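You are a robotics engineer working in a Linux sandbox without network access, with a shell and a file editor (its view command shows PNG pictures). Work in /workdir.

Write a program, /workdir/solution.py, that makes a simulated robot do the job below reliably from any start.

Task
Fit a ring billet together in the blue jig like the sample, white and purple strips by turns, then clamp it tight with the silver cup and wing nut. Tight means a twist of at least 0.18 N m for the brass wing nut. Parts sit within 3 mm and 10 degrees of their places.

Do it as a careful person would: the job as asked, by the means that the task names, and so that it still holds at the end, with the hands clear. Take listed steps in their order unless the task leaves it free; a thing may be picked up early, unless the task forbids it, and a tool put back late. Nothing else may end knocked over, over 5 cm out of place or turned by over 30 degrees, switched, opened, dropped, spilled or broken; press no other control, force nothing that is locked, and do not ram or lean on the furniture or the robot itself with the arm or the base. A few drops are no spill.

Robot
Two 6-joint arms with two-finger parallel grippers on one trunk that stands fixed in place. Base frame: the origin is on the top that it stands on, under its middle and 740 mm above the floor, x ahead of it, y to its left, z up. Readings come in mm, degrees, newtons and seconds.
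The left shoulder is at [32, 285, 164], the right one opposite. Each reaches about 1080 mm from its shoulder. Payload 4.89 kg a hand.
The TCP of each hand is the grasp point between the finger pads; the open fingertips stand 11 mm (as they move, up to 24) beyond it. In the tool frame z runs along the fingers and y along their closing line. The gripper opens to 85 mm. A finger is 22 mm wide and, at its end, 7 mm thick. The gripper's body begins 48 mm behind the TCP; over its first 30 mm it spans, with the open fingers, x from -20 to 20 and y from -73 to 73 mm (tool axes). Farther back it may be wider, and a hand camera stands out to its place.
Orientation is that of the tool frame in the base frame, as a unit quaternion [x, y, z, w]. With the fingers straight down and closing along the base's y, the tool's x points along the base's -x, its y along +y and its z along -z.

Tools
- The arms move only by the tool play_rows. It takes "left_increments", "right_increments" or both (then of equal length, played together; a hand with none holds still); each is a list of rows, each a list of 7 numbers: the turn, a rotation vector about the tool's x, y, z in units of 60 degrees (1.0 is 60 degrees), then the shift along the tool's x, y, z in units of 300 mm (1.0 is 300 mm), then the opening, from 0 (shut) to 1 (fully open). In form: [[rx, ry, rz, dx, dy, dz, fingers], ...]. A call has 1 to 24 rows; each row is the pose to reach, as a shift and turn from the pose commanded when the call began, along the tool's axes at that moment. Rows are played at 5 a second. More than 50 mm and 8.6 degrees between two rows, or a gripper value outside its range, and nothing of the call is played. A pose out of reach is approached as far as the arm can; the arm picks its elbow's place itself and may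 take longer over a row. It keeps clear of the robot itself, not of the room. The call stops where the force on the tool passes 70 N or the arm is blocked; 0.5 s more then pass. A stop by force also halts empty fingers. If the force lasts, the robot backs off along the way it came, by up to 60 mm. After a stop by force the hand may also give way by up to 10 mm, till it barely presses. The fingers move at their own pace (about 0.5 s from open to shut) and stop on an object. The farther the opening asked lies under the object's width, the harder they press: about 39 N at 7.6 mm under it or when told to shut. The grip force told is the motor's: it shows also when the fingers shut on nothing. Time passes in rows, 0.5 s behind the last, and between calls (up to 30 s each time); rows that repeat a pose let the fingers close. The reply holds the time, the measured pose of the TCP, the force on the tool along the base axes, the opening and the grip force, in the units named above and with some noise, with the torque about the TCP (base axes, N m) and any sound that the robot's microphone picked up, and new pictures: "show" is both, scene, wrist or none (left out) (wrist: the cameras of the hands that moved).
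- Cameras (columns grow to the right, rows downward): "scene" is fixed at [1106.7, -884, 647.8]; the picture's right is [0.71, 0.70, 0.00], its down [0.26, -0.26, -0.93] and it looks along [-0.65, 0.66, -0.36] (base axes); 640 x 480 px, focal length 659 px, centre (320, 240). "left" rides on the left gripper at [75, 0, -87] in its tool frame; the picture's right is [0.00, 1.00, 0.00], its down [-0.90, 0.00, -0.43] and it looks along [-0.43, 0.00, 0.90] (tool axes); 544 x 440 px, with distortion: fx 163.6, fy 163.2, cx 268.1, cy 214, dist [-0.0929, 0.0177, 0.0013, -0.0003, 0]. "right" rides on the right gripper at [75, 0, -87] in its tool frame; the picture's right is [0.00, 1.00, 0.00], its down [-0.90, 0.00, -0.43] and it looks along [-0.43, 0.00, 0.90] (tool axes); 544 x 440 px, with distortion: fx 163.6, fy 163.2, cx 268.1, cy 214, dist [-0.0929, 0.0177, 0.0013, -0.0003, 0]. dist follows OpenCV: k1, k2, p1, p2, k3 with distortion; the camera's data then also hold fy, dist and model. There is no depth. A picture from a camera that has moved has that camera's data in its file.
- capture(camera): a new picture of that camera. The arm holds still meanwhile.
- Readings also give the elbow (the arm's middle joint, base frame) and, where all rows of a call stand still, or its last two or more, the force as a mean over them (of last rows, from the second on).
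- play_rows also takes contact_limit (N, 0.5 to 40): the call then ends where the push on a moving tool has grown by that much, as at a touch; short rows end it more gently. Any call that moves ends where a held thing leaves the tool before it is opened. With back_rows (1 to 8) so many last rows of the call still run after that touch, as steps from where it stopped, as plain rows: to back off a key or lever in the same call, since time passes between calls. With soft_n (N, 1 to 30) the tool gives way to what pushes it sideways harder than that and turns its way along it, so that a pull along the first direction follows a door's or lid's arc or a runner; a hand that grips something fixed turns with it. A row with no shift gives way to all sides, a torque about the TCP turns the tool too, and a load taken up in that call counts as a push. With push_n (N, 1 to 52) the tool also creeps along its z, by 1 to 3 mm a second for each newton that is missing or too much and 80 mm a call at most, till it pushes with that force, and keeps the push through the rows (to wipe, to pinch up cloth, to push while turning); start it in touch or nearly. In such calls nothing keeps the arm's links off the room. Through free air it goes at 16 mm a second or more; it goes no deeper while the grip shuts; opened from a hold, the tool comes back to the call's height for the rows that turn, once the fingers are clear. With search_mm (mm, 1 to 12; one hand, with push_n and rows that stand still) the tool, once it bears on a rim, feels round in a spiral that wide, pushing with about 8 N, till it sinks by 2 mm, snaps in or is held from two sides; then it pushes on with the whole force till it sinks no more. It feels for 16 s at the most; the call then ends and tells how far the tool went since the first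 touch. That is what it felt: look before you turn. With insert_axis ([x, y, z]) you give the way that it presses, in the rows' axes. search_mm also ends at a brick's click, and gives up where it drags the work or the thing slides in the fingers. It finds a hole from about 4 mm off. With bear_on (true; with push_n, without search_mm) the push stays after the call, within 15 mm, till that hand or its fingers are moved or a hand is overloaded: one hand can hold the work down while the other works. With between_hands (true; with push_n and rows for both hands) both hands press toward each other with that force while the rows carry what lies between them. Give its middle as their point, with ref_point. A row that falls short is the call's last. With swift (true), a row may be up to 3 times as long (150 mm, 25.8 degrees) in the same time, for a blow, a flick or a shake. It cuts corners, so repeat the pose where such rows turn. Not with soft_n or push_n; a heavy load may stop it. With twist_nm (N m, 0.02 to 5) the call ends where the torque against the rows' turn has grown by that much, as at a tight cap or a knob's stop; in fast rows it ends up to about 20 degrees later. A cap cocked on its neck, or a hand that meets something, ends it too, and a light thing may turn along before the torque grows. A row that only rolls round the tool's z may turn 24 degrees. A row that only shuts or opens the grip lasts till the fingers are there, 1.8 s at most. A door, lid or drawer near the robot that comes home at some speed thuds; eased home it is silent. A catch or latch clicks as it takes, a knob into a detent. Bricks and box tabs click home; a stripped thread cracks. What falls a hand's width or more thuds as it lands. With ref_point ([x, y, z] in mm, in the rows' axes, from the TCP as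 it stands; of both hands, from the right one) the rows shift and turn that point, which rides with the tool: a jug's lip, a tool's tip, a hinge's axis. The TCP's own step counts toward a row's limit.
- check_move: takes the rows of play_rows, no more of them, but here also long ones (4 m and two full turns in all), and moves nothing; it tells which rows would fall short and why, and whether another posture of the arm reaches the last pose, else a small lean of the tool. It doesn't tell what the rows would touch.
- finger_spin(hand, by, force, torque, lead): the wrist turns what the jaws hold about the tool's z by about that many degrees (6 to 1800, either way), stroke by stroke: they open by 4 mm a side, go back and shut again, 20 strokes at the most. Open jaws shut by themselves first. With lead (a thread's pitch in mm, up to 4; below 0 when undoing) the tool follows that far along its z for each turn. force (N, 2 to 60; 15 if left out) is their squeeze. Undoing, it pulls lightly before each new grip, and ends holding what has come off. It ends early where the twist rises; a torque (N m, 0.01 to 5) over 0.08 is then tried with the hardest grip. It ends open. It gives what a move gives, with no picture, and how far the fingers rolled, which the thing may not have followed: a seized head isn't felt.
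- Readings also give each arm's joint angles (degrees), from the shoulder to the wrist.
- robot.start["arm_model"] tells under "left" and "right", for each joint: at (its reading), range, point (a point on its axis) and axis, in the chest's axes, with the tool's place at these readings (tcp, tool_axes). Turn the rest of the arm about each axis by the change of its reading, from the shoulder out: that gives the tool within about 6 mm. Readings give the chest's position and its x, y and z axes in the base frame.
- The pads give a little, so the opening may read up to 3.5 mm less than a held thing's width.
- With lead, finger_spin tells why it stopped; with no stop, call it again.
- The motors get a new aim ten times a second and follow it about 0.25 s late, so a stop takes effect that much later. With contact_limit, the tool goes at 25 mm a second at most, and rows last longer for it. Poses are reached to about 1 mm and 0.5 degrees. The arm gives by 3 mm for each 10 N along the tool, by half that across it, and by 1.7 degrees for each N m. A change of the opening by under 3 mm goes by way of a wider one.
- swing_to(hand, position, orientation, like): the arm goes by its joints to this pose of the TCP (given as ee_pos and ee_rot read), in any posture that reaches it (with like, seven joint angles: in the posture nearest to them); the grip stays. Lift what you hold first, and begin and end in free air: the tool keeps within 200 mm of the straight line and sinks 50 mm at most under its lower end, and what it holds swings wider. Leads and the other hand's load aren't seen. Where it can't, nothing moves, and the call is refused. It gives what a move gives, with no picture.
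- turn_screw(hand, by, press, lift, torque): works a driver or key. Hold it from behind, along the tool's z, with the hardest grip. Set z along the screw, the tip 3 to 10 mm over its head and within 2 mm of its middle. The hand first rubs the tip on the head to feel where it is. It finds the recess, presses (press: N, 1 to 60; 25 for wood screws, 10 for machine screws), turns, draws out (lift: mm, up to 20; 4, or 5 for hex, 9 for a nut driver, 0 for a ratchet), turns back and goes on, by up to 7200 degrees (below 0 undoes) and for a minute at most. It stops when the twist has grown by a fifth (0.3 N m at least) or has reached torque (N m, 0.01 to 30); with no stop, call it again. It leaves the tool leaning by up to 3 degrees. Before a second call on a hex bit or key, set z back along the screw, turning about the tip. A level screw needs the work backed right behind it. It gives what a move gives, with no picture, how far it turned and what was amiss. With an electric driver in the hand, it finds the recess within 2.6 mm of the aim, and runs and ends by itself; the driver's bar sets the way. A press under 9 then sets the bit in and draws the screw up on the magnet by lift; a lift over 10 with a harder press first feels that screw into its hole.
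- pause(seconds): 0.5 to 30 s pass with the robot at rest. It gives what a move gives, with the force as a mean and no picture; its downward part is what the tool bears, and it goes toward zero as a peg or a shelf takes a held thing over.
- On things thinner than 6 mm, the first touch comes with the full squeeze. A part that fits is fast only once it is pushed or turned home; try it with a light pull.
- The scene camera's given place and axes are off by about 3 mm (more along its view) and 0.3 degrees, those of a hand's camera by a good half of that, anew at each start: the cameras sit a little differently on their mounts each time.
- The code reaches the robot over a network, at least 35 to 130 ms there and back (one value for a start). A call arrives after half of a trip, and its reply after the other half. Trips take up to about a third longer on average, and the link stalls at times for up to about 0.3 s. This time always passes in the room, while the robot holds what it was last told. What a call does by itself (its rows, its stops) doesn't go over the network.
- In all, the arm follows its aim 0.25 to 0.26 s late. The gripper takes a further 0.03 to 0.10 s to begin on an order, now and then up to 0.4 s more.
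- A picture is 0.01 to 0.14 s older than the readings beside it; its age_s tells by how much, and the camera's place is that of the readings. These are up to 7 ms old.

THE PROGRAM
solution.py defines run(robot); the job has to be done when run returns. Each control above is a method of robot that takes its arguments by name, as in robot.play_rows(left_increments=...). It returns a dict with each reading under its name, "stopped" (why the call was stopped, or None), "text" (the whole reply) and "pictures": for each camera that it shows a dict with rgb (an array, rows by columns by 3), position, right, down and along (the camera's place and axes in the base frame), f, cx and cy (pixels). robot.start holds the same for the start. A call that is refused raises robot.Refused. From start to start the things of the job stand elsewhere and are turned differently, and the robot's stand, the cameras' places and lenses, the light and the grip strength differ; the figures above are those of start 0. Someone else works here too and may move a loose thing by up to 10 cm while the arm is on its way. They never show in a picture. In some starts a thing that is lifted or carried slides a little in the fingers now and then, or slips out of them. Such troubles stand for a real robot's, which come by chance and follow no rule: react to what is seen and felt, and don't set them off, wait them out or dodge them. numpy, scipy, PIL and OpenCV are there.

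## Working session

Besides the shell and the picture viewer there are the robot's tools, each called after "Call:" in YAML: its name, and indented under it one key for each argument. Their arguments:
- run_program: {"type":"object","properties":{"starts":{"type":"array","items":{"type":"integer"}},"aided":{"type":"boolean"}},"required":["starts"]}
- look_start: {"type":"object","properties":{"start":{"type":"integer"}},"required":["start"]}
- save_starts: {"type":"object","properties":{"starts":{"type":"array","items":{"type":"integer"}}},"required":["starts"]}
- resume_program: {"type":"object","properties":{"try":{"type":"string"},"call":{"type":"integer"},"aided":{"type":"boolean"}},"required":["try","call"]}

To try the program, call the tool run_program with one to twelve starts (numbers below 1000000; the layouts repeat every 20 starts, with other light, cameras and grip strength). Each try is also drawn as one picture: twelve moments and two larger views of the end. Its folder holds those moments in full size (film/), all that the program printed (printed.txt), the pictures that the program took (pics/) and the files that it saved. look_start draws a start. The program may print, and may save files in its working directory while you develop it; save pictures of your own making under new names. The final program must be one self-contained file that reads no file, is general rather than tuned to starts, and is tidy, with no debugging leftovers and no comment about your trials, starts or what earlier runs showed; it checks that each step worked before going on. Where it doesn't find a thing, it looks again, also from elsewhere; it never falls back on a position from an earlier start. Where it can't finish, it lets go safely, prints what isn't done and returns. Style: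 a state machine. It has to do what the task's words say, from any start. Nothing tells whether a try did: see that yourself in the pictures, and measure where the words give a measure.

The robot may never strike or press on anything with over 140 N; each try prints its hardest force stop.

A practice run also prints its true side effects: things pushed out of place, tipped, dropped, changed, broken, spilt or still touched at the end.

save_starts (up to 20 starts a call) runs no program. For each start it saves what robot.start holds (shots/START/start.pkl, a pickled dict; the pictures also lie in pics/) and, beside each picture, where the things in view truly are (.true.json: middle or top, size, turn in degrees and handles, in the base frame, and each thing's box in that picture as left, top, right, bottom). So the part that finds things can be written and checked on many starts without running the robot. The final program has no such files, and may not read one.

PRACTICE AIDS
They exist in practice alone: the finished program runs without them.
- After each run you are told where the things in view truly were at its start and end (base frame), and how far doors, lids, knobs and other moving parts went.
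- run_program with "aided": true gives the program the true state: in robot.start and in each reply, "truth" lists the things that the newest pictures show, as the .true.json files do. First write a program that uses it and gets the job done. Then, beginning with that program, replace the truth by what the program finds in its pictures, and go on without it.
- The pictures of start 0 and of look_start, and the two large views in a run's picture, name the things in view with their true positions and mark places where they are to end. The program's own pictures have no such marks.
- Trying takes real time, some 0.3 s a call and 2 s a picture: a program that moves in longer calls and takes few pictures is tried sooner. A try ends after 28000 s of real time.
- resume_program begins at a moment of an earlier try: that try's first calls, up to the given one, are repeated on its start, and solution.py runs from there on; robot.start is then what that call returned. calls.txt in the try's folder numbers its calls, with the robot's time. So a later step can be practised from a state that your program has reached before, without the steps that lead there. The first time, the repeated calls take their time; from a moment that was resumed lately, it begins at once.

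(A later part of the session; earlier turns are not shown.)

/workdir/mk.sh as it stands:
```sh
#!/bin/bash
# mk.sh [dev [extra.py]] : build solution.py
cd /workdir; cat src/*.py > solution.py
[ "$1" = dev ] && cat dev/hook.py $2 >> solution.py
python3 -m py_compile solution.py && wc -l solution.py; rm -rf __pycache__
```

```bash
cd /workdir && cat src/e_bench.py src/f_arm.py
```

```text
# ---------------------------------------------------------------------------------------------
# What is where
# ---------------------------------------------------------------------------------------------

class Bench:
    """The poses of the board, the jig and the parts, as last seen."""

    def __init__(self):
        self.board = self.jig = None
        self.core, self.cup, self.nut = Part(BLACK_CORE), Part(SILVER_CUP), Part(WING_NUT)
        self.strips = [Part(kind) for kind in (WHITE_STRIP, PURPLE_STRIP) * 3]
        self.compared = []  # the latest views that each have an earlier one
        self.parts = [self.core, *self.strips, self.cup, self.nut]

    def floors(self):
        return [(BOARD, self.board), (DISC, self.jig)]

    def standing(self, *without):
        return ([(MAST, np.eye(4)), (SAMPLE, self.board @ shift(*SAMPLE_PLACE))]
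                + [(part.kind.shape, part.pose) for part in self.parts if part.pose is not None and part not in without])

    def bodies(self, *without):
        return self.floors() + [(POST, self.jig)] + self.standing(*without)

    def floor_under(self, points):
        local = apply(inverse(self.board), points)
        on_disc = np.linalg.norm(points[..., :2] - self.jig[:2, 3], axis=-1) < DISC_RADIUS
        return np.select([on_disc, within(local, RACK_SPAN), within(local, BOARD_SPAN)],
                         [round(self.jig[2, 3] + DISC_TOP), RACK_TOP, BOARD_TOP])

    def height(self, pose):
        return pose[2, 3] - self.jig[2, 3]

    def freshness(self, part, pose):
        """How surely, from 0 to 1, a part that has strayed is new at this pose."""
        if not part.strayed:
            return 1.0
        return ramp(tint_share(changed, part.kind.shape, pose, self.compared, self.bodies(part)), 0.04, 0.25)

    def locate(self, part, spot, views, tries):
        shape, bodies = part.kind.shape, self.bodies(part)
        floors = set(self.floor_under(spot + lathe((0, 0), (shape.radius, 0))))
        if np.linalg.norm((spot - self.jig[:3, 3])[:2]) < DISC_RADIUS:
            floors |= {round(apply(other.pose, other.kind.shape.corners)[:, 2].max()) for other in self.parts if other.fitted}
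            floors |= {self.jig[2, 3] + COLLAR_TOP}

        def credence(pose):
            return ramp(clearance(shape, pose, bodies), -6, -2) * self.freshness(part, pose)

        return locate(part.kind, spot, sorted(floors), views, bodies, credence, tries)

    def search(self, part, views):
        """The poses at which the part may lie, the likeliest first."""
        shape, tint = part.kind.shape, part.kind.tint
        points = apply(self.board, grid(*(np.arange(*span, 2.0) for span in BENCH_SPAN), 0))
        points[..., 2] = self.floor_under(points) + np.ptp(shape.corners, axis=0).min() * 0.6
        if part.strayed:
            views, tint = self.compared, lambda view: (0.2 + view.tinted(part.kind.tint)) * view.tinted(changed)
        evidence = plan_map(views, tint, points, [(POST, self.jig)] + self.standing(part))
        evidence[points[..., 0] < 20] = 0
        evidence = ndimage.gaussian_filter(evidence, shape.radius / 7)
        evidence /= evidence.max() + 0.01
        peaks = (evidence == ndimage.maximum_filter(evidence, 21)) & (evidence > 0.3)
        found = []
        for strength, spot in sorted(zip(evidence[peaks], points[peaks]), key=lambda entry: -entry[0])[:5]:
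            clear = [view for view in views if view.sees(spot[None] + 5 * Z, self.bodies(part) + view.hands)[0]]
            clear.sort(key=lambda view: np.linalg.norm(view.pose[:3, 3] - spot) / view.focal[0])
            if clear:
                score, pose = self.locate(part, spot, clear[:3], tries=3)
                found.append((score + 0.1 * strength, pose))
        return [pose for score, pose in sorted(found, key=lambda entry: -entry[0]) if score > 0.08]

    def read_rack(self, views):
        """Note which holes of the rack hold a strip, and its colour."""
        for strip in self.strips:
            if strip.racked:
                strip.pose, strip.racked = None, False
        holes = [self.board @ shift(x, y, BOARD_TOP) for x, y in RACK_HOLES]
        for hole in holes:
            bodies = self.bodies(*self.strips) + [(STRIP, other) for other in holes if other is not hole]
            pose = fit(STRIP, hole, views, bodies, (0.5, 0.5, 0, 0, 0, 5))
            kind = PURPLE_STRIP if tint_share(purple, STRIP, pose, views, bodies) > 0.3 else WHITE_STRIP
            missing = [strip for strip in self.strips if strip.kind is kind and strip.pose is None]
            if missing and likeness(kind, pose, views, bodies) > SURE:
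                missing[0].pose, missing[0].racked = pose, True

    def jig_is_there(self, views):
        """Whether the views show the jig where it was."""
        bodies = [(BOARD, self.board)] + self.standing()
        nearby = fit(JIG, self.jig, views, bodies, (3, 3, 0, 0, 0, 0))
        return support(JIG, self.jig, views, bodies) > max(SURE, 0.85 * support(JIG, nearby, views, bodies))

    def follow_jig(self, views):
        """Bring the jig's pose up to date, with all that is in it; False if it is not in sight."""
        fitted = [part for part in self.parts if part.fitted]
        for guess in (lambda: self.jig, lambda: find_jig(views, (BOARD_TOP, 0))):
            pose = guess()
            if pose is None:
                break
            riders = [(part.kind.shape, pose @ inverse(self.jig) @ part.pose) for part in fitted]
            bodies = [(BOARD, self.board)] + self.standing(*fitted) + riders
            pose = fit(JIG, pose, views, bodies, (3, 3, 0, 0, 0, 0), (5, 3, 2, 2, 1.5))
            if support(JIG, pose, views, bodies) > 1.5 * SURE:
                for part in fitted:
                    part.pose = pose @ inverse(self.jig) @ part.pose
                self.jig = pose
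                return True
        return False

    def follow_billet(self, views):
        """Bring the core's pose up to date: it turns freely on the rod, and its strips with it."""
        billet = [part for part in (self.core, *self.strips) if part.fitted]
        back, bodies = inverse(self.core.pose), self.bodies(*billet)
        shape = Shape([apply(back @ part.pose, solid) for part in billet for solid in part.kind.shape.solids],
                      CORE.rings, spacing=2)
        centred = self.jig @ shift(z=DISC_TOP) @ turn(Z, heading((inverse(self.jig) @ self.core.pose)[:, 0]))
        guesses = scan(shape, [centred @ turn(Z, angle) for angle in range(-28, 29, 4)], np.zeros((1, 3)), views, bodies)
        motion = fit(shape, guesses[0], views, bodies, (0.3, 0.3, 0, 0, 0, 4), (2, 1.5, 1.5)) @ back
        for part in billet:
            part.pose = motion @ part.pose

    def slot_of(self, pose):
        return round(heading((inverse(self.core.pose) @ pose)[:, 3]) / 60) % 6

    def seats(self, part):
        """The poses in the jig that the part may take."""
        if part not in self.strips:
            return [self.jig @ shift(z=part.kind.seat) @ spin for spin in spun(UPRIGHT, 360, 15)]
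        taken = {self.slot_of(strip.pose): strip.kind for strip in self.strips if strip.fitted}
        free = [slot for slot in range(6) if slot not in taken
                and all((kind is part.kind) == ((slot - other) % 2 == 0) for other, kind in taken.items())]
        return [self.core.pose @ turn(Z, 60 * slot) @ shift(SLOT_RADIUS) @ spin
                for slot in free for spin in spun(UPRIGHT, 360, 90)]

    def find_in_jig(self, part, views):
        """The likeness and the pose of the part in a seat of the jig, or straight above one."""
        kind, bodies = part.kind, self.bodies(part)
        distinct = {WING_NUT: slice(12), BLACK_CORE: slice(4), SILVER_CUP: slice(1)}.get(kind, slice(0, None, 4))
        rises = np.outer(np.arange(-8 if kind is WING_NUT else 0, kind.entry - kind.seat + 2, 1.5), Z)
        seats = self.seats(part)[distinct]
        guesses = scan(kind.shape, seats, rises, views, bodies)[:4] + scan(kind.shape, seats, rises[:1], views, bodies)[:6]
        return likeliest(kind, [(1.0, fit(kind.shape, guess, views, bodies, (0.5, 0.5, 1, 0.5, 0.5, 5), (2, 1.5, 1.5)))
                                for guess in guesses], views, bodies)

    def free_spots(self, part):
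        """Flat places with room round them, where a part can be put down and taken anew."""
        room = Shape([lathe((part.kind.shape.radius + 20, 2), (part.kind.shape.radius + 20, 100), sides=12)])
        spots = apply(self.board, [(-5, -137, 0), (15, 130, 0), (135, 0, 0), (135, -150, 0), (-140, 0, 0), (0, -310, 0)])
        spots[:, 2] = self.floor_under(spots)
        return [spot for spot in spots if clearance(room, pose_of(spot), self.bodies(part)) > 0]


# ---------------------------------------------------------------------------------------------
# The arms
# ---------------------------------------------------------------------------------------------

DOWN = turn(Y, 180)
UPPER_ARM, FOREARM, WRIST_SIDE, WRIST_LINK, WRIST_TO_TCP, LINK_RADIUS = 425.0, 392.0, 133.0, 100.0, 242.0, 60.0
ROLL_LIMIT = 168.0
TRAVEL_HEIGHT = 140.0  # the hand and its load cross the bench no lower than this
SHOULDER = Shape([lathe((80, -164), (64, -64), sides=12), box((-64, 64), (-64, 205), (-64, 70))], spacing=10)


class Link:
    """The robot and its latest readings."""

    def __init__(self, robot):
        self.robot, self.readings = robot, robot.start

    def call(self, control, **arguments):
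        """Returns why the call was stopped, or None."""
        self.readings = getattr(self.robot, control)(**arguments)
        return self.readings["stopped"]

    def picture(self, camera):
        return self.robot.capture(camera=camera)["pictures"][camera]


class Arm:
    """One arm.  Its posture is the wrist's azimuth, reach and height and the tool's pitch, lean and roll."""

    def __init__(self, link, name):
        self.link, self.name = link, name
        self.inward = -1 if name == "left" else 1
        self.shoulder = np.array([60.0, -420.0 * self.inward, 164.0])
        self.parked = self.tool_at([0, 500, 480, 0, 0, 0])
        self.opening = min(self.width, 85.0)
        self.load = []  # the shape that it holds, with that shape's pose in the tool frame

    def reading(self, name):
        return self.link.readings[f"{self.name}_{name}"]

    @property
    def tool(self):
        return pose_of(self.reading("ee_pos"), Rotation.from_quat(self.reading("ee_rot")).as_matrix())

    @property
    def width(self):
        return max(self.reading("gripper_width"), 0.0)

    def posture(self, tool):
        wrist = apply(tool, -WRIST_TO_TCP * Z) - self.shoulder
        reach = np.sqrt(max(wrist[:2] @ wrist[:2] - WRIST_SIDE ** 2, 1.0))
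        azimuth = heading(wrist) - heading((reach, self.inward * WRIST_SIDE))
        axes = turn(Z, -azimuth) @ tool @ DOWN
        return np.array([azimuth, reach, wrist[2], heading(axes[[2, 0], 2]),
                         -np.degrees(np.arcsin(np.clip(axes[1, 2], -1, 1))), heading(axes[1, [1, 0]])])

    def tool_at(self, posture):
        azimuth, reach, height, pitch, lean, roll = posture
        return (self.plane(azimuth) @ shift(reach, self.inward * WRIST_SIDE, height)
                @ turn(Y, pitch) @ turn(X, lean) @ turn(Z, roll) @ DOWN @ shift(z=WRIST_TO_TCP))

    def plane(self, azimuth):
        return pose_of(self.shoulder) @ turn(Z, azimuth)

    def shoulder_body(self, tool):
        return SHOULDER, self.plane(self.posture(tool)[0] + 90 - 90 * self.inward)

    def links(self, posture):
        """Points along the arm's links, or None where it cannot take the posture."""
        azimuth, reach, height, pitch, lean, roll = posture
        side, wrist = self.inward * Y, np.array([reach, 0, height])
        cuff = wrist - WRIST_LINK * turn(Y, pitch)[:3, 0]
        span = np.linalg.norm(cuff)
        if not (170 < span < 805 and cuff[0] > 70 and -75 < pitch < 95 and abs(lean) < 62 and abs(roll) < ROLL_LIMIT):
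            return None
        bend = np.degrees(np.arccos((UPPER_ARM ** 2 + span ** 2 - FOREARM ** 2) / (2 * UPPER_ARM * span)))
        elbow = apply(turn(Y, -bend), unit(cuff) * UPPER_ARM)
        joints = np.array([150 * side, elbow + 175 * side, elbow - 10 * side, cuff - 10 * side,
                           cuff + WRIST_SIDE * side, wrist + WRIST_SIDE * side])
        return apply(self.plane(azimuth), np.linspace(joints[:-1], joints[1:], 7).reshape(-1, 3))

    def raised(self, tool, load):
        bottom = min(shape.bottom(tool @ pose) for shape, pose in [(hand_shape(20, 85), np.eye(4)), *load])
        return shift(z=max(0.0, TRAVEL_HEIGHT - bottom)) @ tool

    def play(self, poses, **options):
        """Take the tool through the poses; returns why it was stopped, or None."""
        for first in range(0, len(poses), 24):
            ways = inverse(self.tool) @ np.array(poses[first:first + 24])
            rows = [np.r_[turn_of(way) / 60, way[:3, 3] / 300, self.opening / 85].tolist() for way in ways]
            stopped = self.link.call("play_rows", **{f"{self.name}_increments": rows}, **options)
            if stopped:
                return stopped
        return None

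    def move(self, target, step=40.0):
        return self.play(line(self.tool, target, step) + [target])

    def settle(self, target, slack=0.45):
        """Go to the target and correct what the move left over."""
        for _ in range(4):
            if self.move(target, step=20.0) or np.linalg.norm((self.tool - target)[:3, 3] * (1, 1, 0.3)) < slack:
                break

    def feel(self, target, step=3.0, force=5.0):
        """Go slowly towards the target; returns whether a touch ended the move."""
        return any(self.play(line(self.tool, stage, step), contact_limit=force)
                   for stage in line(self.tool, target, 20.0, 180.0))

    def travel(self, target):
        """Go up, across the bench and down to the target."""
        if distance(self.tool, target) < 5 and turn_between(self.tool, target) < 2:
            return None
        ends = [self.posture(self.raised(tool, self.load)) for tool in (self.tool, target)]
        way = line(self.tool, self.tool_at(ends[0]), 5.0)
        way += [self.raised(self.tool_at(posture), self.load) for posture in np.linspace(*ends, 120)]
        way += line(way[-1], target, 5.0)
        poses = [self.tool]
        for pose, following in zip(way, way[1:]):
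            moving, coming = pose[:3, 3] - poses[-1][:3, 3], following[:3, 3] - pose[:3, 3]
            corner = moving @ coming < 0.7 * np.linalg.norm(moving) * np.linalg.norm(coming) - 1
            if corner or distance(poses[-1], following) > 45 or turn_between(poses[-1], following) > 8:
                poses.append(pose)
        return self.play(poses[1:] + [target, target])

    def roll(self, angle, **options):
        """Turn the tool about its own axis; a positive angle is anticlockwise as seen from the wrist."""
        count = int(abs(angle) // 23) + 1
        return self.play([self.tool @ turn(Z, -angle * (i + 1) / count) for i in range(count)], **options)

    def grip(self, opening):
        self.opening = min(opening, 85.0)
        self.play([self.tool])
```

```bash
cd /workdir && cat src/g_plan.py; cat dev/hook.py dev/lg.sh
```

```text
# ---------------------------------------------------------------------------------------------
# Planning
# ---------------------------------------------------------------------------------------------

PAD_HALF_WIDTH, PINCH_DEPTH, RELEASE_GAP = 11.0, 8.0, 7
STEEPEST_GRASP, STEEPEST_RELEASE = 62, 91
HAND_LINE = (-60 * Z, -150 * Z)
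APPROACH = 45.0       # how far before a grasp the hand halts to look again
STROKE_START = 140.0  # the wrist's roll at which a stroke of the nut begins


@dataclass
class Grasp:
    arm: Arm
    held: np.ndarray  # the part's pose in the tool frame
    width: int
    opening: int
    lays: list        # the ways in which the part may be put down; None if it goes to the jig


def cheapest(options, full_cost, limit):
    """The best of the options (least cost, option); full_cost gives (cost added, result) or None."""
    best_cost, best, feasible = np.inf, None, 0
    for cost, option in sorted(options, key=lambda entry: entry[0])[:limit]:
        if cost >= best_cost - 1 or feasible >= 25:
            break
        added, result = full_cost(*option) or (np.inf, None)
        feasible += result is not None
        if cost + added < best_cost:
            best_cost, best = cost + added, result
    return None if best is None else (best_cost, best)


def tool_tilt(tool):
    return 180 - tilt_of(tool)


def lay_costs(lays, held):
    """What it costs to put a held part down in each of these ways: for the tool's tilt and the part's."""
    ups = np.array(lays)[:, 2, :3]
    tool_tilts, tilts = np.degrees(np.arccos(np.clip([-ups @ held[2, :3], ups[:, 2]], -1, 1)))
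    return np.where(tool_tilts < STEEPEST_RELEASE, (tool_tilts / 25) ** 2 + ((tilts - tilts[0]) / 12) ** 2, np.inf)


def rough_pinches(shape, pose):
    """Level closing lines across a part as it lies, each with the two points that the pads would meet."""
    middle = pose_of(apply(pose, shape.middle)) @ turn(Z, heading(pose[:, 2 if 8 < tilt_of(pose) < 172 else 0]))
    for frame, offset in product(middle @ np.array(spun(UPRIGHT, 180, 15)), (0, 0.6, -0.6)):
        points = apply(inverse(frame) @ pose, shape.edges[0])
        points = points[abs(points[:, 0] - offset * shape.radius) < PAD_HALF_WIDTH]
        if len(points) == 0 or np.ptp(points[:, 0]) < 0.7 * PAD_HALF_WIDTH * bool(offset):
            continue
        sides = [(y, points[abs(points[:, 1] - y) < 1.3]) for y in (points[:, 1].min(), points[:, 1].max())]
        pair = np.array([(near[:, 0].mean(), y, near[:, 2].max() - 1) for y, near in sides])
        at_pad_edge = abs(pair[:, 0] - offset * shape.radius).max() > 7
        if angle_between(pair[1] - pair[0], Y) < 30 and 3 < np.ptp(pair[:, 1]) < 78 and not at_pad_edge:
            yield apply(frame, pair), frame[:3, 1]


class Planner:
    """Chooses arms and hand poses that keep clear of everything on and around the bench."""

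    def __init__(self, bench, arms):
        self.bench, self.arms = bench, arms
        self.shunned = []  # each an arm and a pose that it did not get to

    def reaches(self, arm, tool, load=()):
        """Whether the arm gets to the pose from above, clear of the room, the mast and the parked arm."""
        if any(each is arm and distance(pose, tool) < 40 and turn_between(pose, tool) < 40 for each, pose in self.shunned):
            return False
        other = next(each for each in self.arms if each is not arm)
        idle = np.vstack([other.links(other.posture(other.parked)), apply(other.parked, HAND_LINE),
                          other.shoulder, other.shoulder - 100 * Z])
        for pose in (tool, arm.raised(tool, load)):
            links = arm.links(arm.posture(pose))
            if links is None:
                return False
            apart = np.linalg.norm(np.vstack([links, apply(pose, HAND_LINE)])[:, None] - idle, axis=2).min()
            room = min((apply(inverse(self.bench.board), links)[:, :2] - ROOM_CORNER).min(), MAST.gap(links).min(),
                       links[:, 2].min(), apart - LINK_RADIUS - 10)
            low = links[links[:, 2] < TRAVEL_HEIGHT + LINK_RADIUS]
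            if room < LINK_RADIUS + 25 or len(low) and any(
                    shape.gap(apply(inverse(place), low)).min() < LINK_RADIUS + 10 for shape, place in self.bench.bodies()):
                return False
        return True

    def effort(self, arm, tool, roll):
        """The cost of a pose: for the tool's tilt, the wrist's way from this roll and the arm's stretch."""
        posture = arm.posture(tool)
        return (tool_tilt(tool) / 25) ** 2 + abs(posture[5] - roll) / 90 + ((posture[1] - 480) / 250) ** 2

    def viewpoint(self, spot, heights, aside, arms):
        """An arm and a tool pose from which its camera looks at the spot, from so far aside."""
        def full_cost(arm, tool):
            eye, bodies = apply(tool, (75, 0, -87)), self.bench.bodies() + [arm.shoulder_body(tool)]
            if not self.reaches(arm, tool) or clearance(hand_shape(0, 40, 85), tool, bodies, 20) < 15:
                return None
            hidden = sum(shape.hides(apply(inverse(pose), [spot]), apply(inverse(pose), eye), 8)[0] for shape, pose in bodies)
            return 3 * hidden, (arm, tool)

        options = []
        for arm, height, yaw, pitch in product(arms, heights, range(0, 360, 45), (0, 25, -25)):
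            tool = pose_of(spot) @ turn(Z, yaw) @ turn(Y, pitch) @ shift(55, aside, height - 87) @ DOWN
            cost = (height - heights[0]) / 20 + self.effort(arm, tool, arm.posture(arm.tool)[5])
            options.append((cost + distance(arm.tool, tool) / 300, (arm, tool)))
        return (cheapest(options, full_cost, 400) or (0, None))[1]

    def side_shows(self, arm, tool, eye):
        """A further pose, if one is needed, at which the eye can see a part swing between the pads."""
        def side_on(pose):
            return abs(unit(eye - pose[:3, 3]) @ pose[:3, 1])

        turned = [about(pose_of(tool[:3, 3]), angle) @ tool for angle in (-60, 60) if side_on(tool) < 0.5]
        return sorted((pose for pose in turned if self.reaches(arm, pose, arm.load)), key=side_on)[-1:]

    def release(self, part, grasp, roll):
        """The cost, the part's goal and the height over it at which the fingers have room to open."""
        arm, shape, bodies = grasp.arm, part.kind.shape, self.bench.bodies(part)
        hand = hand_shape(grasp.width, min(grasp.width + RELEASE_GAP, 85))

        def full_cost(goal, tool):
            lift = 0.0
            while lift <= (4 if grasp.lays else part.kind.fall):
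                gap = clearance(hand, shift(z=lift) @ tool, bodies + [arm.shoulder_body(tool)], 4)
                if gap >= (0.3 if grasp.lays else 1.2):
                    room = clearance(hand, shift(z=lift + 4) @ tool, bodies, 4)
                    ways = [shift(z=lift) @ tool @ shift(z=-back) for back in (0, APPROACH)]
                    reached = all(self.reaches(arm, way, [(shape, grasp.held)]) for way in ways)
                    return (lift / 10 + 4 - room, (goal, lift)) if reached else None
                lift += max(0.5 - gap, 1.0)
            return None

        if grasp.lays:
            costs = lay_costs(grasp.lays, grasp.held)
            lay = grasp.lays[costs.argmin()]
            centred = shift(*-apply(lay, shape.middle)[:2], -shape.bottom(lay)) @ lay
            goals = [pose_of(spot) @ spin @ centred for spot in self.bench.free_spots(part) for spin in spun(UPRIGHT, 360, 30)]
        else:
            goals, roll = self.bench.seats(part), STROKE_START if part.kind is WING_NUT else roll
        tools = [(goal, goal @ inverse(grasp.held)) for goal in goals]
        return cheapest([(self.effort(arm, tool, roll), (goal, tool)) for goal, tool in tools
                         if tool_tilt(tool) < STEEPEST_RELEASE and arm.links(arm.posture(tool)) is not None], full_cost, 40)

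    def pinches(self, part, lays):
        """Tool poses that have the pads on a pair of points, with their cost, the part's pose and the points."""
        if lays:
            holds = [(part.pose, points, closing) for points, closing in rough_pinches(part.kind.shape, part.pose)]
        else:
            holds = [(pose, apply(pose, pair), unit(pose[:3, :3] @ (pair[1] - pair[0])))
                     for pose in part.pose @ np.array(part.kind.ends) for pair in part.kind.pinches]
        for (pose, points, closing), order, pitch in product(holds, (1, -1), range(-180, 180, 15)):
            points, closing = points[::order], order * closing
            ahead = unit(np.cross(Z if lays else pose[:3, 2], closing))
            tool = pose_of(points.mean(0), np.c_[ahead, closing, np.cross(ahead, closing)]) @ turn(Y, pitch)
            cost = lay_costs(lays or UPRIGHT, inverse(tool) @ pose).min() + (angle_between(points[1] - points[0], closing) / 15) ** 2
            if tool_tilt(tool) < STEEPEST_GRASP and cost < np.inf and (lays or pitch == 0 or part.kind is not WING_NUT):
                on_pads = apply(inverse(tool), points)
                depth = on_pads[:, 2].max() + PINCH_DEPTH - fingertip(np.ptp(on_pads[:, 1]))
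                for aside in (0, 5, -5, 8, -8):
                    yield cost + abs(aside) / 5, pose, points, tool @ shift(aside, 0, depth)

    def grasp(self, part, lays):
        """The best grasp of a part, and the part's pose as the grasp counts it."""
        shape, bodies = part.kind.shape, self.bench.bodies(part)

        def full_cost(arm, pose, points, tool, play):
            width = round((points[1] - points[0]) @ tool[:3, 1])
            opening = min(width + play, 85)
            hand, around = hand_shape(width, opening), bodies + [arm.shoulder_body(tool)]
            for _ in range(6):
                on_pads = apply(inverse(tool), points)
                hold = min(PAD_HALF_WIDTH - np.abs(on_pads[:, 0]).max(), fingertip(width) - on_pads[:, 2].max())
                gap = clearance(hand, tool, around, 14) if hold > 1 else -np.inf
                if gap > 0.2 or gap < -13:
                    break
                tool = shift(z=max(0.3 - gap, 0.3)) @ tool
            if (gap <= 0.2 or clearance(hand_shape(opening), tool, [(shape, pose)]) < 0.2
                    or not all(self.reaches(arm, tool @ shift(z=-back), [(shape, inverse(tool) @ pose)]) for back in (0, APPROACH))):
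                return None
            room = min(clearance(hand, tool @ shift(z=-back), around, 5) for back in (5, 20, APPROACH))
            grasp = Grasp(arm, inverse(tool) @ pose, width, opening, lays)
            ending = self.release(part, grasp, arm.posture(tool)[5]) if room > 0.3 else None
            if ending is None:
                return None
            counted = (tool_tilt(ending[1][0] @ inverse(grasp.held)) / 25) ** 2
            return ending[0] - counted + 5 - room + 8 / min(hold, 4) - 2, (grasp, pose)

        options = []
        for (cost, pose, points, tool), arm in product(self.pinches(part, lays), self.arms):
            if arm.links(arm.posture(tool)) is not None:
                cost += self.effort(arm, tool, arm.posture(arm.tool)[5]) + distance(arm.tool, tool) / 400
                options += [(cost + narrow, (arm, pose, points, tool, play)) for narrow, play in ((0, 16), (2, 7))]
        return (cheapest(options, full_cost, 2500) or (0, None))[1]


# ---- dev hook (not part of the final program) ----
import pickle as _pk, time as _t, builtins as _b, traceback as _tb, os as _os
np.set_printoptions(precision=1, suppress=True, linewidth=220)
_LOG = None
def L(*a):
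    _b.print(*a, file=_LOG, flush=True)
def print(*a):
    L('##', *a); _b.print(*a) if not str(a[0]).endswith('in place') or str(a[0]).startswith('Not') else None
class Rec:
    def __init__(s, robot):
        s._r = robot; s.start = robot.start; s.Refused = robot.Refused; s.n = 0; s.truth = robot.start.get('truth', []); s.f = open('rec.pkl', 'wb'); s.put('start', {}, robot.start)
    def put(s, name, k, r):
        r = dict(r); r['pictures'] = {c: dict(p, rgb=cv2.imencode('.png', np.asarray(p['rgb']))[1]) for c, p in (r.get('pictures') or {}).items()}
        _pk.dump((name, k, r), s.f); s.f.flush()
    def __getattr__(s, name):
        def f(**k):
            r = getattr(s._r, name)(**k); s.n += 1; s.put(name, k, r); note(s, name, k, r)
            return r
        return f
def note(s, name, k, r):
    if r.get('truth'): s.truth = r['truth']
    if name == 'play_rows':
        h = 'left' if 'left_increments' in k else 'right'; o = {a: b for a, b in k.items() if 'incr' not in a}
        ex = [l[:110] for l in r['text'].split('\n') if not l.startswith(('time_s', 'left', 'right', 'chest', 'hardest', 'stops so')) and 'as much as was asked' not in l]
        if set(o) - {'contact_limit'} or r['stopped'] or any('rows' not in l[:24] for l in ex) or abs(r[h + '_wrist_torque'][2]) > .08 or np.linalg.norm(r[h + '_ft_force']) > 4:
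            L('     c%d' % s.n, h[0], r[h + '_ee_pos'], 'F', r[h + '_ft_force'], 'Tz', r[h + '_wrist_torque'][2], 'w', r[h + '_gripper_width'], o, 'STOP' if r['stopped'] else '', ex)
def ps(kind, p):
    if p is None: return 'None'
    c = apply(p, kind.shape.middle); s = '%s tilt %.1f yaw %.1f' % (c, tilt_of(p), heading(p[:, 0]))
    T = [t for t in _R.truth if kind.name.split()[0] in t['name'].split()]
    if T:
        t = min(T, key=lambda t: np.linalg.norm(c - t['centre'])); s += ' | err %s tilt %s yaw %s' % (c - t['centre'], t['tilt'], t['yaw'])
    return s
def _wrap(owner, name, after):
    f = owner[name] if isinstance(owner, dict) else getattr(owner, name)
    def g(*a, **k):
        t0 = _t.process_time(); r = f(*a, **k); m = after(r, *a, **k)
        if m: L('   ', name, m, '(%.1fs)' % (_t.process_time() - t0))
        return r
    owner.__setitem__(name, g) if isinstance(owner, dict) else setattr(owner, name, g)
def _state(name):
    f = getattr(Job, name)
    def g(self):
        _ST[0] = name; L('%s %s c%d t=%.0f real=%.0f cpu=%.0f' % (name.upper(), self.part.kind.name, _R.n, self.link.readings.get('time_s', -1), _t.time() - _T0, _t.process_time())); return f(self)
    setattr(Job, name, g)
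def _snap(job):
    b = job.bench
    return dict(board=b.board, jig=b.jig, parts=[(None if p.pose is None else p.pose.copy(), p.racked, p.fitted) for p in b.parts], part=b.parts.index(job.part),
                state=_ST[0], n=_R.n, mounts={k: c.mount for k, c in job.cameras.items()}, held=job.grasp and job.grasp.held, arm=job.arm.name,
                strayed=job.part.strayed, last={k: v for k, v in job.link.readings.items() if k not in ('pictures', 'text', 'truth')})
_ST = [None]
def instrument():
    look = Job.look
    def look2(self, *a, **k):
        v = look(self, *a, **k); _pk.dump(('look', _snap(self), None), _R.f); _R.f.flush(); return v
    Job.look = look2
    pick = Job.pick
    def pick2(self):
        _pk.dump(('pick', dict(_snap(self), truth=_R.truth), None), _R.f); return pick(self)
    Job.pick = pick2
    for st in State:
        if st is not State.END: _state(st.name.lower())
    _wrap(Bench, 'locate', lambda r, b, part, *a, **k: '%s %.2f %s' % (part.kind.name, r[0], ps(part.kind, r[1])))
    _wrap(Bench, 'find_in_jig', lambda r, b, part, *a, **k: '%.2f h=%.1f %s' % (r[0], b.height(r[1]), ps(part.kind, r[1])))
    _wrap(Bench, 'follow_billet', lambda r, b, *a: ps(BLACK_CORE, b.core.pose))
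    _wrap(Bench, 'follow_jig', lambda r, b, v: '%s %s %.2f' % (r, b.jig[:3, 3], support(JIG, b.jig, v, [(BOARD, b.board)] + b.standing())))
    _wrap(Bench, 'jig_is_there', lambda r, b, *a: '' if r else 'NO')
    _wrap(globals(), 'locate_near', lambda r, kind, pose, *a: '%.2f d=%.1f %s' % (r[0], distance(pose, r[1]), ps(kind, r[1])))
    _wrap(Bench, 'read_rack', lambda r, b, *a: str([p.kind.name[0] for p in b.strips if p.racked]))
    _wrap(globals(), 'locate_held', lambda r, kind, pose, tool, *a: '%.2f d=%s %s %s' % (r[0], (inverse(tool) @ r[1] - inverse(tool) @ pose)[:3, 3], turn_of(inverse(tool) @ r[1] @ inverse(pose) @ tool), ps(kind, r[1])))
    _wrap(globals(), 'calibrate', lambda r, v, *a: '%s %s %s' % (r[0][:2, 3], r[1][:2, 3], ' '.join('%.2f' % support(JIG, r[1], [x], [(BOARD, r[0])]) for x in v)))
    _wrap(Planner, 'grasp', lambda r, pl, part, lays: 'none' if r is None else '%s jig=%s w=%s/%s at %s pitch %.0f posture %s' % (r[0].arm.name, lays is None, r[0].width, r[0].opening, inverse(r[0].held)[:3, 3], tool_tilt(inverse(r[0].held)), r[0].arm.posture(r[1] @ inverse(r[0].held))))
_T0 = _t.time()
def run(robot):
    global _LOG, _R
    _LOG = open('log.txt', 'w'); _R = Rec(robot); instrument()
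    try: (globals().get('trial') or (lambda r: Job(r).run()))(_R)
    except Exception: L(_tb.format_exc()); _b.print(_tb.format_exc()[-300:])
#!/bin/bash
# lg.sh RUN : short log
grep -v -e CHOOSE -e follow_jig.True /workdir/runs/$1/log.txt | sed "s/{'contact_limit': [0-9.]*}//; s/ real=.*//; s/ ([0-9.]*s)//; s/  */ /g; s/ \[\]$//; s/\[ /[/g; s/ \]/]/g; s/ strip//" | cut -c1-${2:-170}
```

```bash
cd /workdir && ./mk.sh dev
```

```text
1744 solution.py
```

Call:
run_program:
  starts: [43,48,51,54,56,59,47,60]
  aided: true

```text
start 43: the program ran to its end; ended at 557 s after 386 calls; force stops 0; side effects: none; picture: runs/013_start43/film.png
truly, at the start (base frame, mm): blue billet jig middle [282.0, 110.0, 64.0], turned 90.0 degrees; slotted black core middle [407.0, 54.0, 30.0], turned -109.0 degrees; white maple strip middle [304.0, -95.0, 46.0], turned 90.0 degrees; purple purpleheart strip middle [304.0, -50.0, 46.0], turned 90.0 degrees; white maple strip middle [250.0, -50.0, 46.0], turned 90.0 degrees; purple purpleheart strip middle [304.0, -5.0, 46.0], turned 90.0 degrees; white maple strip middle [250.0, -5.0, 46.0], turned 90.0 degrees; purple purpleheart strip middle [250.0, -95.0, 46.0], turned 90.0 degrees; silver clamp cup middle [420.0, 141.0, 8.0], turned 126.0 degrees; brass wing nut middle [357.0, 361.0, 12.0], turned -80.0 degrees
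truly, at the end (base frame, mm): blue billet jig middle [282.0, 111.0, 64.0], turned 84.0 degrees; slotted black core middle [282.0, 112.0, 55.0], turned -111.0 degrees; white maple strip middle [296.0, 114.0, 62.0], turned 99.0 degrees; purple purpleheart strip middle [291.0, 100.0, 62.0], turned 39.0 degrees; white maple strip middle [277.0, 98.0, 62.0], turned 158.0 degrees; silver clamp cup middle [282.0, 111.0, 98.0], turned 105.0 degrees; brass wing nut middle [282.0, 111.0, 116.0], turned 76.0 degrees
Done: billet clamped with 0.32 N m

start 48: the program ran to its end; ended at 770 s after 500 calls; force stops 0; side effects: none; picture: runs/013_start48/film.png
truly, at the start (base frame, mm): blue billet jig middle [332.0, 60.0, 64.0], turned 90.0 degrees; slotted black core middle [193.0, 99.0, 18.0], turned 6.0 degrees; white maple strip middle [354.0, -145.0, 46.0], turned 90.0 degrees; purple purpleheart strip middle [354.0, -100.0, 46.0], turned 90.0 degrees; white maple strip middle [300.0, -100.0, 46.0], turned 90.0 degrees; purple purpleheart strip middle [354.0, -55.0, 46.0], turned 90.0 degrees; white maple strip middle [300.0, -55.0, 46.0], turned 90.0 degrees; purple purpleheart strip middle [300.0, -145.0, 46.0], turned 90.0 degrees; silver clamp cup middle [420.0, 177.0, 16.0], turned -137.0 degrees; brass wing nut middle [390.0, 291.0, 19.0], turned 91.0 degrees; glued sample billet middle [282.0, 260.0, 46.0], turned 90.0 degrees; ring billet board middle [332.0, 60.0, 16.0], turned 90.0 degrees
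truly, at the end (base frame, mm): blue billet jig middle [332.0, 60.0, 64.0], turned 90.0 degrees; slotted black core middle [332.0, 60.0, 55.0], turned 31.0 degrees; white maple strip middle [332.0, 75.0, 62.0], turned 93.0 degrees; purple purpleheart strip middle [344.0, 67.0, 62.0], turned 122.0 degrees; white maple strip middle [345.0, 53.0, 62.0], turned 151.0 degrees; purple purpleheart strip middle [332.0, 46.0, 62.0], turned 92.0 degrees; white maple strip middle [319.0, 52.0, 62.0], turned 120.0 degrees; purple purpleheart strip middle [319.0, 67.0, 62.0], turned 60.0 degrees; silver clamp cup middle [420.0, 177.0, 16.0], turned -137.0 degrees; brass wing nut middle [390.0, 291.0, 19.0], turned 91.0 degrees
purple strip: it is not in the jig
purple strip: it is not in the jig
purple strip: it is not in the jig
purple strip: it is not in the jig
purple strip: it is not in the jig
purple strip: it is not in the jig
purple strip: it is not in the jig
purple strip: it is not in the jig
purple strip: it is not in the jig
purple strip: it is not in the jig
purple strip: it is not in the jig
Not done: a purple strip is not in place; a cup is not in place; a wing nut is not in place; the wing nut is not tight

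start 51: the program ran to its end; ended at 628 s after 424 calls; force stops 0; side effects: none; picture: runs/013_start51/film.png
truly, at the start (base frame, mm): blue billet jig middle [259.0, 81.0, 64.0], turned -8.0 degrees; slotted black core middle [265.0, 442.0, 30.0], turned -30.0 degrees; white maple strip middle [304.0, -95.0, 46.0], turned 90.0 degrees; purple purpleheart strip middle [304.0, -50.0, 46.0], turned 90.0 degrees; white maple strip middle [250.0, -50.0, 46.0], turned 90.0 degrees; purple purpleheart strip middle [304.0, -5.0, 46.0], turned 90.0 degrees; white maple strip middle [250.0, -5.0, 46.0], turned 90.0 degrees; purple purpleheart strip middle [250.0, -95.0, 46.0], turned 90.0 degrees; silver clamp cup middle [415.0, 184.0, 8.0], turned -132.0 degrees; brass wing nut middle [314.0, 306.0, 19.0], turned -89.0 degrees; glued sample billet middle [232.0, 310.0, 46.0], turned 90.0 degrees; ring billet board middle [282.0, 110.0, 16.0], turned 90.0 degrees
truly, at the end (base frame, mm): blue billet jig middle [259.0, 81.0, 64.0], turned -9.0 degrees; slotted black core middle [259.0, 81.0, 55.0], turned -107.0 degrees; white maple strip middle [254.0, 67.0, 62.0], turned 73.0 degrees; purple purpleheart strip middle [269.0, 71.0, 62.0], turned 133.0 degrees; white maple strip middle [273.0, 85.0, 62.0], turned 103.0 degrees; silver clamp cup middle [259.0, 81.0, 98.0], turned -163.0 degrees; brass wing nut middle [259.0, 81.0, 116.0], turned -81.0 degrees
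wing nut: it slipped out of the fingers
wing nut: put down for a better grasp
Done: billet clamped with 0.32 N m

start 54: the program ran to its end; ended at 588 s after 396 calls; force stops 0; side effects: none; picture: runs/013_start54/film.png
truly, at the start (base frame, mm): blue billet jig middle [353.0, 50.0, 64.0], turned -163.0 degrees; slotted black core middle [203.0, -15.0, 30.0], turned -115.0 degrees; white maple strip middle [354.0, -145.0, 46.0], turned 90.0 degrees; purple purpleheart strip middle [354.0, -100.0, 46.0], turned 90.0 degrees; white maple strip middle [300.0, -100.0, 46.0], turned 90.0 degrees; purple purpleheart strip middle [354.0, -55.0, 46.0], turned 90.0 degrees; white maple strip middle [300.0, -55.0, 46.0], turned 90.0 degrees; purple purpleheart strip middle [300.0, -145.0, 46.0], turned 90.0 degrees; silver clamp cup middle [491.0, 35.0, 8.0], turned 89.0 degrees; brass wing nut middle [426.0, 321.0, 8.0], turned -19.0 degrees; glued sample billet middle [282.0, 260.0, 46.0], turned 90.0 degrees; ring billet board middle [332.0, 60.0, 16.0], turned 90.0 degrees
truly, at the end (base frame, mm): blue billet jig middle [353.0, 50.0, 64.0], turned -164.0 degrees; slotted black core middle [352.0, 50.0, 55.0], turned -93.0 degrees; white maple strip middle [365.0, 42.0, 62.0], turned 57.0 degrees; purple purpleheart strip middle [352.0, 36.0, 62.0], turned 87.0 degrees; purple purpleheart strip middle [365.0, 57.0, 62.0], turned 118.0 degrees; silver clamp cup middle [353.0, 50.0, 98.0], turned 71.0 degrees; brass wing nut middle [353.0, 50.0, 116.0], turned -93.0 degrees
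cup: it is no longer there
wing nut: put down for a better grasp
Done: billet clamped with 0.32 N m

start 56: the program ran to its end; ended at 703 s after 450 calls; force stops 0; side effects: none; picture: runs/013_start56/film.png
truly, at the start (base frame, mm): blue billet jig middle [269.0, -69.0, 64.0], turned -102.0 degrees; slotted black core middle [419.0, -93.0, 18.0], turned -94.0 degrees; white maple strip middle [304.0, -245.0, 46.0], turned 90.0 degrees; purple purpleheart strip middle [304.0, -200.0, 46.0], turned 90.0 degrees; white maple strip middle [250.0, -200.0, 46.0], turned 90.0 degrees; purple purpleheart strip middle [304.0, -155.0, 46.0], turned 90.0 degrees; white maple strip middle [250.0, -155.0, 46.0], turned 90.0 degrees; purple purpleheart strip middle [250.0, -245.0, 46.0], turned 90.0 degrees; silver clamp cup middle [365.0, 88.0, 17.0], turned -113.0 degrees; brass wing nut middle [295.0, 193.0, 19.0], turned 112.0 degrees; ring billet board middle [282.0, -40.0, 16.0], turned 90.0 degrees
truly, at the end (base frame, mm): blue billet jig middle [269.0, -69.0, 64.0], turned -102.0 degrees; slotted black core middle [269.0, -69.0, 55.0], turned -140.0 degrees; white maple strip middle [280.0, -60.0, 62.0], turned 130.0 degrees; purple purpleheart strip middle [282.0, -74.0, 62.0], turned 70.0 degrees; white maple strip middle [271.0, -83.0, 62.0], turned 100.0 degrees; silver clamp cup middle [269.0, -68.0, 98.0], turned -143.0 degrees; brass wing nut middle [269.0, -69.0, 116.0], turned -122.0 degrees
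wing nut: the grasp missed
wing nut: the grasp missed
Done: billet clamped with 0.31 N m

start 59: the program ran to its end; ended at 603 s after 398 calls; force stops 0; side effects: none; picture: runs/013_start59/film.png
truly, at the start (base frame, mm): blue billet jig middle [250.0, 21.0, 64.0], turned -179.0 degrees; slotted black core middle [169.0, -124.0, 30.0], turned -42.0 degrees; white maple strip middle [304.0, -195.0, 46.0], turned 90.0 degrees; purple purpleheart strip middle [304.0, -150.0, 46.0], turned 90.0 degrees; white maple strip middle [250.0, -150.0, 46.0], turned 90.0 degrees; purple purpleheart strip middle [304.0, -105.0, 46.0], turned 90.0 degrees; white maple strip middle [250.0, -105.0, 46.0], turned 90.0 degrees; purple purpleheart strip middle [250.0, -195.0, 46.0], turned 90.0 degrees; silver clamp cup middle [361.0, 149.0, 17.0], turned 126.0 degrees; brass wing nut middle [339.0, 270.0, 9.0], turned -14.0 degrees; glued sample billet middle [232.0, 210.0, 46.0], turned 90.0 degrees; ring billet board middle [282.0, 10.0, 16.0], turned 90.0 degrees
truly, at the end (base frame, mm): blue billet jig middle [250.0, 21.0, 64.0], turned -180.0 degrees; slotted black core middle [250.0, 21.0, 55.0], turned -32.0 degrees; white maple strip middle [263.0, 28.0, 62.0], turned 119.0 degrees; purple purpleheart strip middle [262.0, 14.0, 62.0], turned 149.0 degrees; white maple strip middle [250.0, 7.0, 62.0], turned 90.0 degrees; silver clamp cup middle [251.0, 21.0, 98.0], turned 96.0 degrees; brass wing nut middle [250.0, 21.0, 116.0], turned 79.0 degrees
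purple strip: it is not in the jig
wing nut: put down for a better grasp
Done: billet clamped with 0.31 N m

start 47: the program ran to its end; ended at 657 s after 434 calls; force stops 0; side effects: none; picture: runs/013_start47/film.png
truly, at the start (base frame, mm): blue billet jig middle [332.0, 10.0, 64.0], turned 90.0 degrees; slotted black core middle [475.0, 134.0, 30.0], turned -175.0 degrees; white maple strip middle [354.0, -195.0, 46.0], turned 90.0 degrees; purple purpleheart strip middle [354.0, -150.0, 46.0], turned 90.0 degrees; white maple strip middle [300.0, -150.0, 46.0], turned 90.0 degrees; purple purpleheart strip middle [354.0, -105.0, 46.0], turned 90.0 degrees; white maple strip middle [300.0, -105.0, 46.0], turned 90.0 degrees; purple purpleheart strip middle [300.0, -195.0, 46.0], turned 90.0 degrees; silver clamp cup middle [359.0, 123.0, 17.0], turned -83.0 degrees; brass wing nut middle [384.0, 241.0, 19.0], turned 71.0 degrees; glued sample billet middle [282.0, 210.0, 46.0], turned 90.0 degrees; ring billet board middle [332.0, 10.0, 16.0], turned 90.0 degrees
truly, at the end (base frame, mm): blue billet jig middle [332.0, 10.0, 64.0], turned 89.0 degrees; slotted black core middle [332.0, 10.0, 55.0], turned 176.0 degrees; purple purpleheart strip middle [324.0, -2.0, 62.0], turned 144.0 degrees; white maple strip middle [338.0, -3.0, 62.0], turned -63.0 degrees; purple purpleheart strip middle [346.0, 9.0, 62.0], turned 86.0 degrees; silver clamp cup middle [332.0, 10.0, 98.0], turned -86.0 degrees; brass wing nut middle [332.0, 10.0, 116.0], turned 87.0 degrees
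white strip: it is not in the jig
Done: billet clamped with 0.32 N m

start 60: the program ran to its end; ended at 591 s after 413 calls; force stops 0; side effects: none; picture: runs/013_start60/film.png
truly, at the start (base frame, mm): blue billet jig middle [298.0, -3.0, 64.0], turned -135.0 degrees; slotted black core middle [138.0, -140.0, 30.0], turned -146.0 degrees; white maple strip middle [304.0, -195.0, 46.0], turned 90.0 degrees; purple purpleheart strip middle [304.0, -150.0, 46.0], turned 90.0 degrees; white maple strip middle [250.0, -150.0, 46.0], turned 90.0 degrees; purple purpleheart strip middle [304.0, -105.0, 46.0], turned 90.0 degrees; white maple strip middle [250.0, -105.0, 46.0], turned 90.0 degrees; purple purpleheart strip middle [250.0, -195.0, 46.0], turned 90.0 degrees; silver clamp cup middle [397.0, 172.0, 8.0], turned -118.0 degrees; brass wing nut middle [248.0, 335.0, 10.0], turned 169.0 degrees; glued sample billet middle [232.0, 210.0, 46.0], turned 90.0 degrees; ring billet board middle [282.0, 10.0, 16.0], turned 90.0 degrees
truly, at the end (base frame, mm): blue billet jig middle [298.0, -2.0, 64.0], turned -136.0 degrees; slotted black core middle [298.0, -2.0, 55.0], turned -150.0 degrees; purple purpleheart strip middle [297.0, -16.0, 62.0], turned 90.0 degrees; white maple strip middle [310.0, -9.0, 62.0], turned 150.0 degrees; purple purpleheart strip middle [310.0, 6.0, 62.0], turned 123.0 degrees; silver clamp cup middle [297.0, -2.0, 98.0], turned -151.0 degrees; brass wing nut middle [298.0, -2.0, 116.0], turned -113.0 degrees
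wing nut: put down for a better grasp
Done: billet clamped with 0.33 N m
```

```bash
cd /workdir; dev/lg.sh 013_start48 150 | grep -n -e find_in_jig -e '##' -e follow_billet -e calibrate | head -50
```

```text
2: calibrate [332.2 59.7] [332. 59.9] 0.56 0.57 0.58 0.58 0.61 0.59 0.61 0.58 0.57 0.60 0.47
24: find_in_jig 0.40 h=16.4 [331.7 60.1 55.4] tilt 0.1 yaw 30.5 | err [-0.3 0.1 0.4] tilt 180 yaw 31.0
25:## core: in place
32: follow_billet [332. 60.3 55.] tilt 0.0 yaw 31.9 | err [-0. -0.7 0.] tilt 180 yaw 32.0
33: find_in_jig 0.31 h=16.2 [331.5 74.5 62.2] tilt 0.1 yaw 91.4 | err [0.5 -0.5 0.2] tilt 0 yaw 93.0
34:## white: in place
41: follow_billet [331.8 60.3 55.] tilt 0.0 yaw 31.6 | err [-0.2 -0.7 0.] tilt 180 yaw 32.0
42: find_in_jig 0.40 h=16.0 [332.1 46.2 61.9] tilt 0.1 yaw -87.9 | err [0.1 0.2 -0.1] tilt 0 yaw 92.0
43:## purple: in place
50: follow_billet [331.8 60.2 55.] tilt 0.0 yaw 31.5 | err [-0.2 0.2 0.] tilt 180 yaw 31.0
51: find_in_jig 0.40 h=16.2 [319.4 52.5 62.2] tilt 0.2 yaw -148.5 | err [0.4 0.5 0.2] tilt 0 yaw 119.0
52:## white: in place
59: follow_billet [331.9 60.2 55.] tilt 0.0 yaw 30.9 | err [-0.1 0.2 0.] tilt 180 yaw 31.0
60: find_in_jig 0.31 h=16.1 [344.2 67.5 62.1] tilt 0.1 yaw 31.4 | err [0.2 0.5 0.1] tilt 0 yaw 124.0
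61:## purple: in place
68: follow_billet [331.6 60.2 55.] tilt 0.0 yaw 31.6 | err [-0.4 -0.8 0.] tilt 180 yaw 32.0
69: find_in_jig 0.54 h=16.1 [344.3 53.7 62.1] tilt 0.0 yaw -31.8 | err [-0.7 -0.3 0.1] tilt 0 yaw 152.0
70:## white: in place
77: follow_billet [332. 59.9 55.] tilt 0.0 yaw 30.8 | err [-0. -0.1 0.] tilt 180 yaw 31.0
78: find_in_jig 0.03 h=16.2 [319.3 66.7 62.2] tilt 0.1 yaw 151.8 | err [0.3 -0.3 0.2] tilt 0 yaw 60.0
79:## purple: it is not in the jig
81: find_in_jig 0.27 h=15.9 [319. 66.8 61.9] tilt 0.2 yaw 149.9 | err [-0. -0.2 -0.1] tilt 0 yaw 60.0
83: follow_billet [332. 59.9 55.] tilt 0.0 yaw 30.9 | err [-0. -0.1 0.] tilt 180 yaw 31.0
84: find_in_jig 0.09 h=16.2 [319.4 66.7 62.2] tilt 0.1 yaw 151.7 | err [0.4 -0.3 0.2] tilt 0 yaw 60.0
85:## purple: it is not in the jig
87: find_in_jig 0.28 h=15.9 [318.7 66.9 61.9] tilt 0.1 yaw 147.4 | err [-0.3 -0.1 -0.1] tilt 0 yaw 60.0
89: follow_billet [331.9 60. 55.] tilt 0.0 yaw 30.9 | err [-0.1 -0. 0.] tilt 180 yaw 31.0
90: find_in_jig 0.09 h=16.1 [319.1 66.8 62.1] tilt 0.1 yaw 151.9 | err [0.1 -0.2 0.1] tilt 0 yaw 60.0
91:## purple: it is not in the jig
93: find_in_jig 0.29 h=16.0 [318.5 67. 62.] tilt 0.2 yaw 149.7 | err [-0.5 -0. -0.] tilt 0 yaw 60.0
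95: follow_billet [331.8 60. 55.] tilt 0.0 yaw 31.0 | err [-0.2 0. 0.] tilt 180 yaw 31.0
96: find_in_jig 0.08 h=16.1 [319.1 66.9 62.1] tilt 0.1 yaw 151.9 | err [0.1 -0.1 0.1] tilt 0 yaw 60.0
97:## purple: it is not in the jig
99: find_in_jig 0.29 h=16.0 [318.6 66.7 62.] tilt 0.1 yaw 147.5 | err [-0.4 -0.3 -0.] tilt 0 yaw 60.0
101: follow_billet [332. 60. 55.] tilt 0.0 yaw 30.9 | err [0. -0. 0.] tilt 180 yaw 31.0
102: find_in_jig 0.07 h=16.1 [319.4 66.8 62.1] tilt 0.1 yaw 151.8 | err [0.4 -0.2 0.1] tilt 0 yaw 60.0
103:## purple: it is not in the jig
105: find_in_jig 0.27 h=16.1 [318.8 66.7 62.1] tilt 0.1 yaw 146.8 | err [-0.2 -0.3 0.1] tilt 0 yaw 60.0
107: follow_billet [331.8 60. 55.] tilt 0.0 yaw 31.1 | err [-0.2 -0. 0.] tilt 180 yaw 31.0
108: find_in_jig 0.09 h=16.1 [318.9 66.8 62.1] tilt 0.1 yaw 151.7 | err [-0.1 -0.2 0.1] tilt 0 yaw 60.0
109:## purple: it is not in the jig
111: find_in_jig 0.29 h=16.1 [318.6 66.7 62.1] tilt 0.2 yaw 149.8 | err [-0.4 -0.3 0.1] tilt 0 yaw 60.0
113: follow_billet [332. 60.1 55.] tilt 0.0 yaw 30.5 | err [0. 0.1 0.] tilt 180 yaw 31.0
114: find_in_jig 0.08 h=16.2 [319.4 67. 62.2] tilt 0.1 yaw 151.1 | err [0.4 -0. 0.2] tilt 0 yaw 60.0
115:## purple: it is not in the jig
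117: find_in_jig 0.29 h=16.0 [318.7 66.8 62.] tilt 0.1 yaw 146.4 | err [-0.3 -0.2 -0.] tilt 0 yaw 60.0
119: follow_billet [332. 60. 55.] tilt 0.0 yaw 30.9 | err [-0. -0. 0.] tilt 180 yaw 31.0
120: find_in_jig 0.07 h=16.1 [319.3 66.8 62.1] tilt 0.1 yaw 151.9 | err [0.3 -0.2 0.1] tilt 0 yaw 60.0
121:## purple: it is not in the jig
123: find_in_jig 0.29 h=16.1 [318.6 66.8 62.1] tilt 0.2 yaw 150.8 | err [-0.4 -0.2 0.1] tilt 0 yaw 60.0
```

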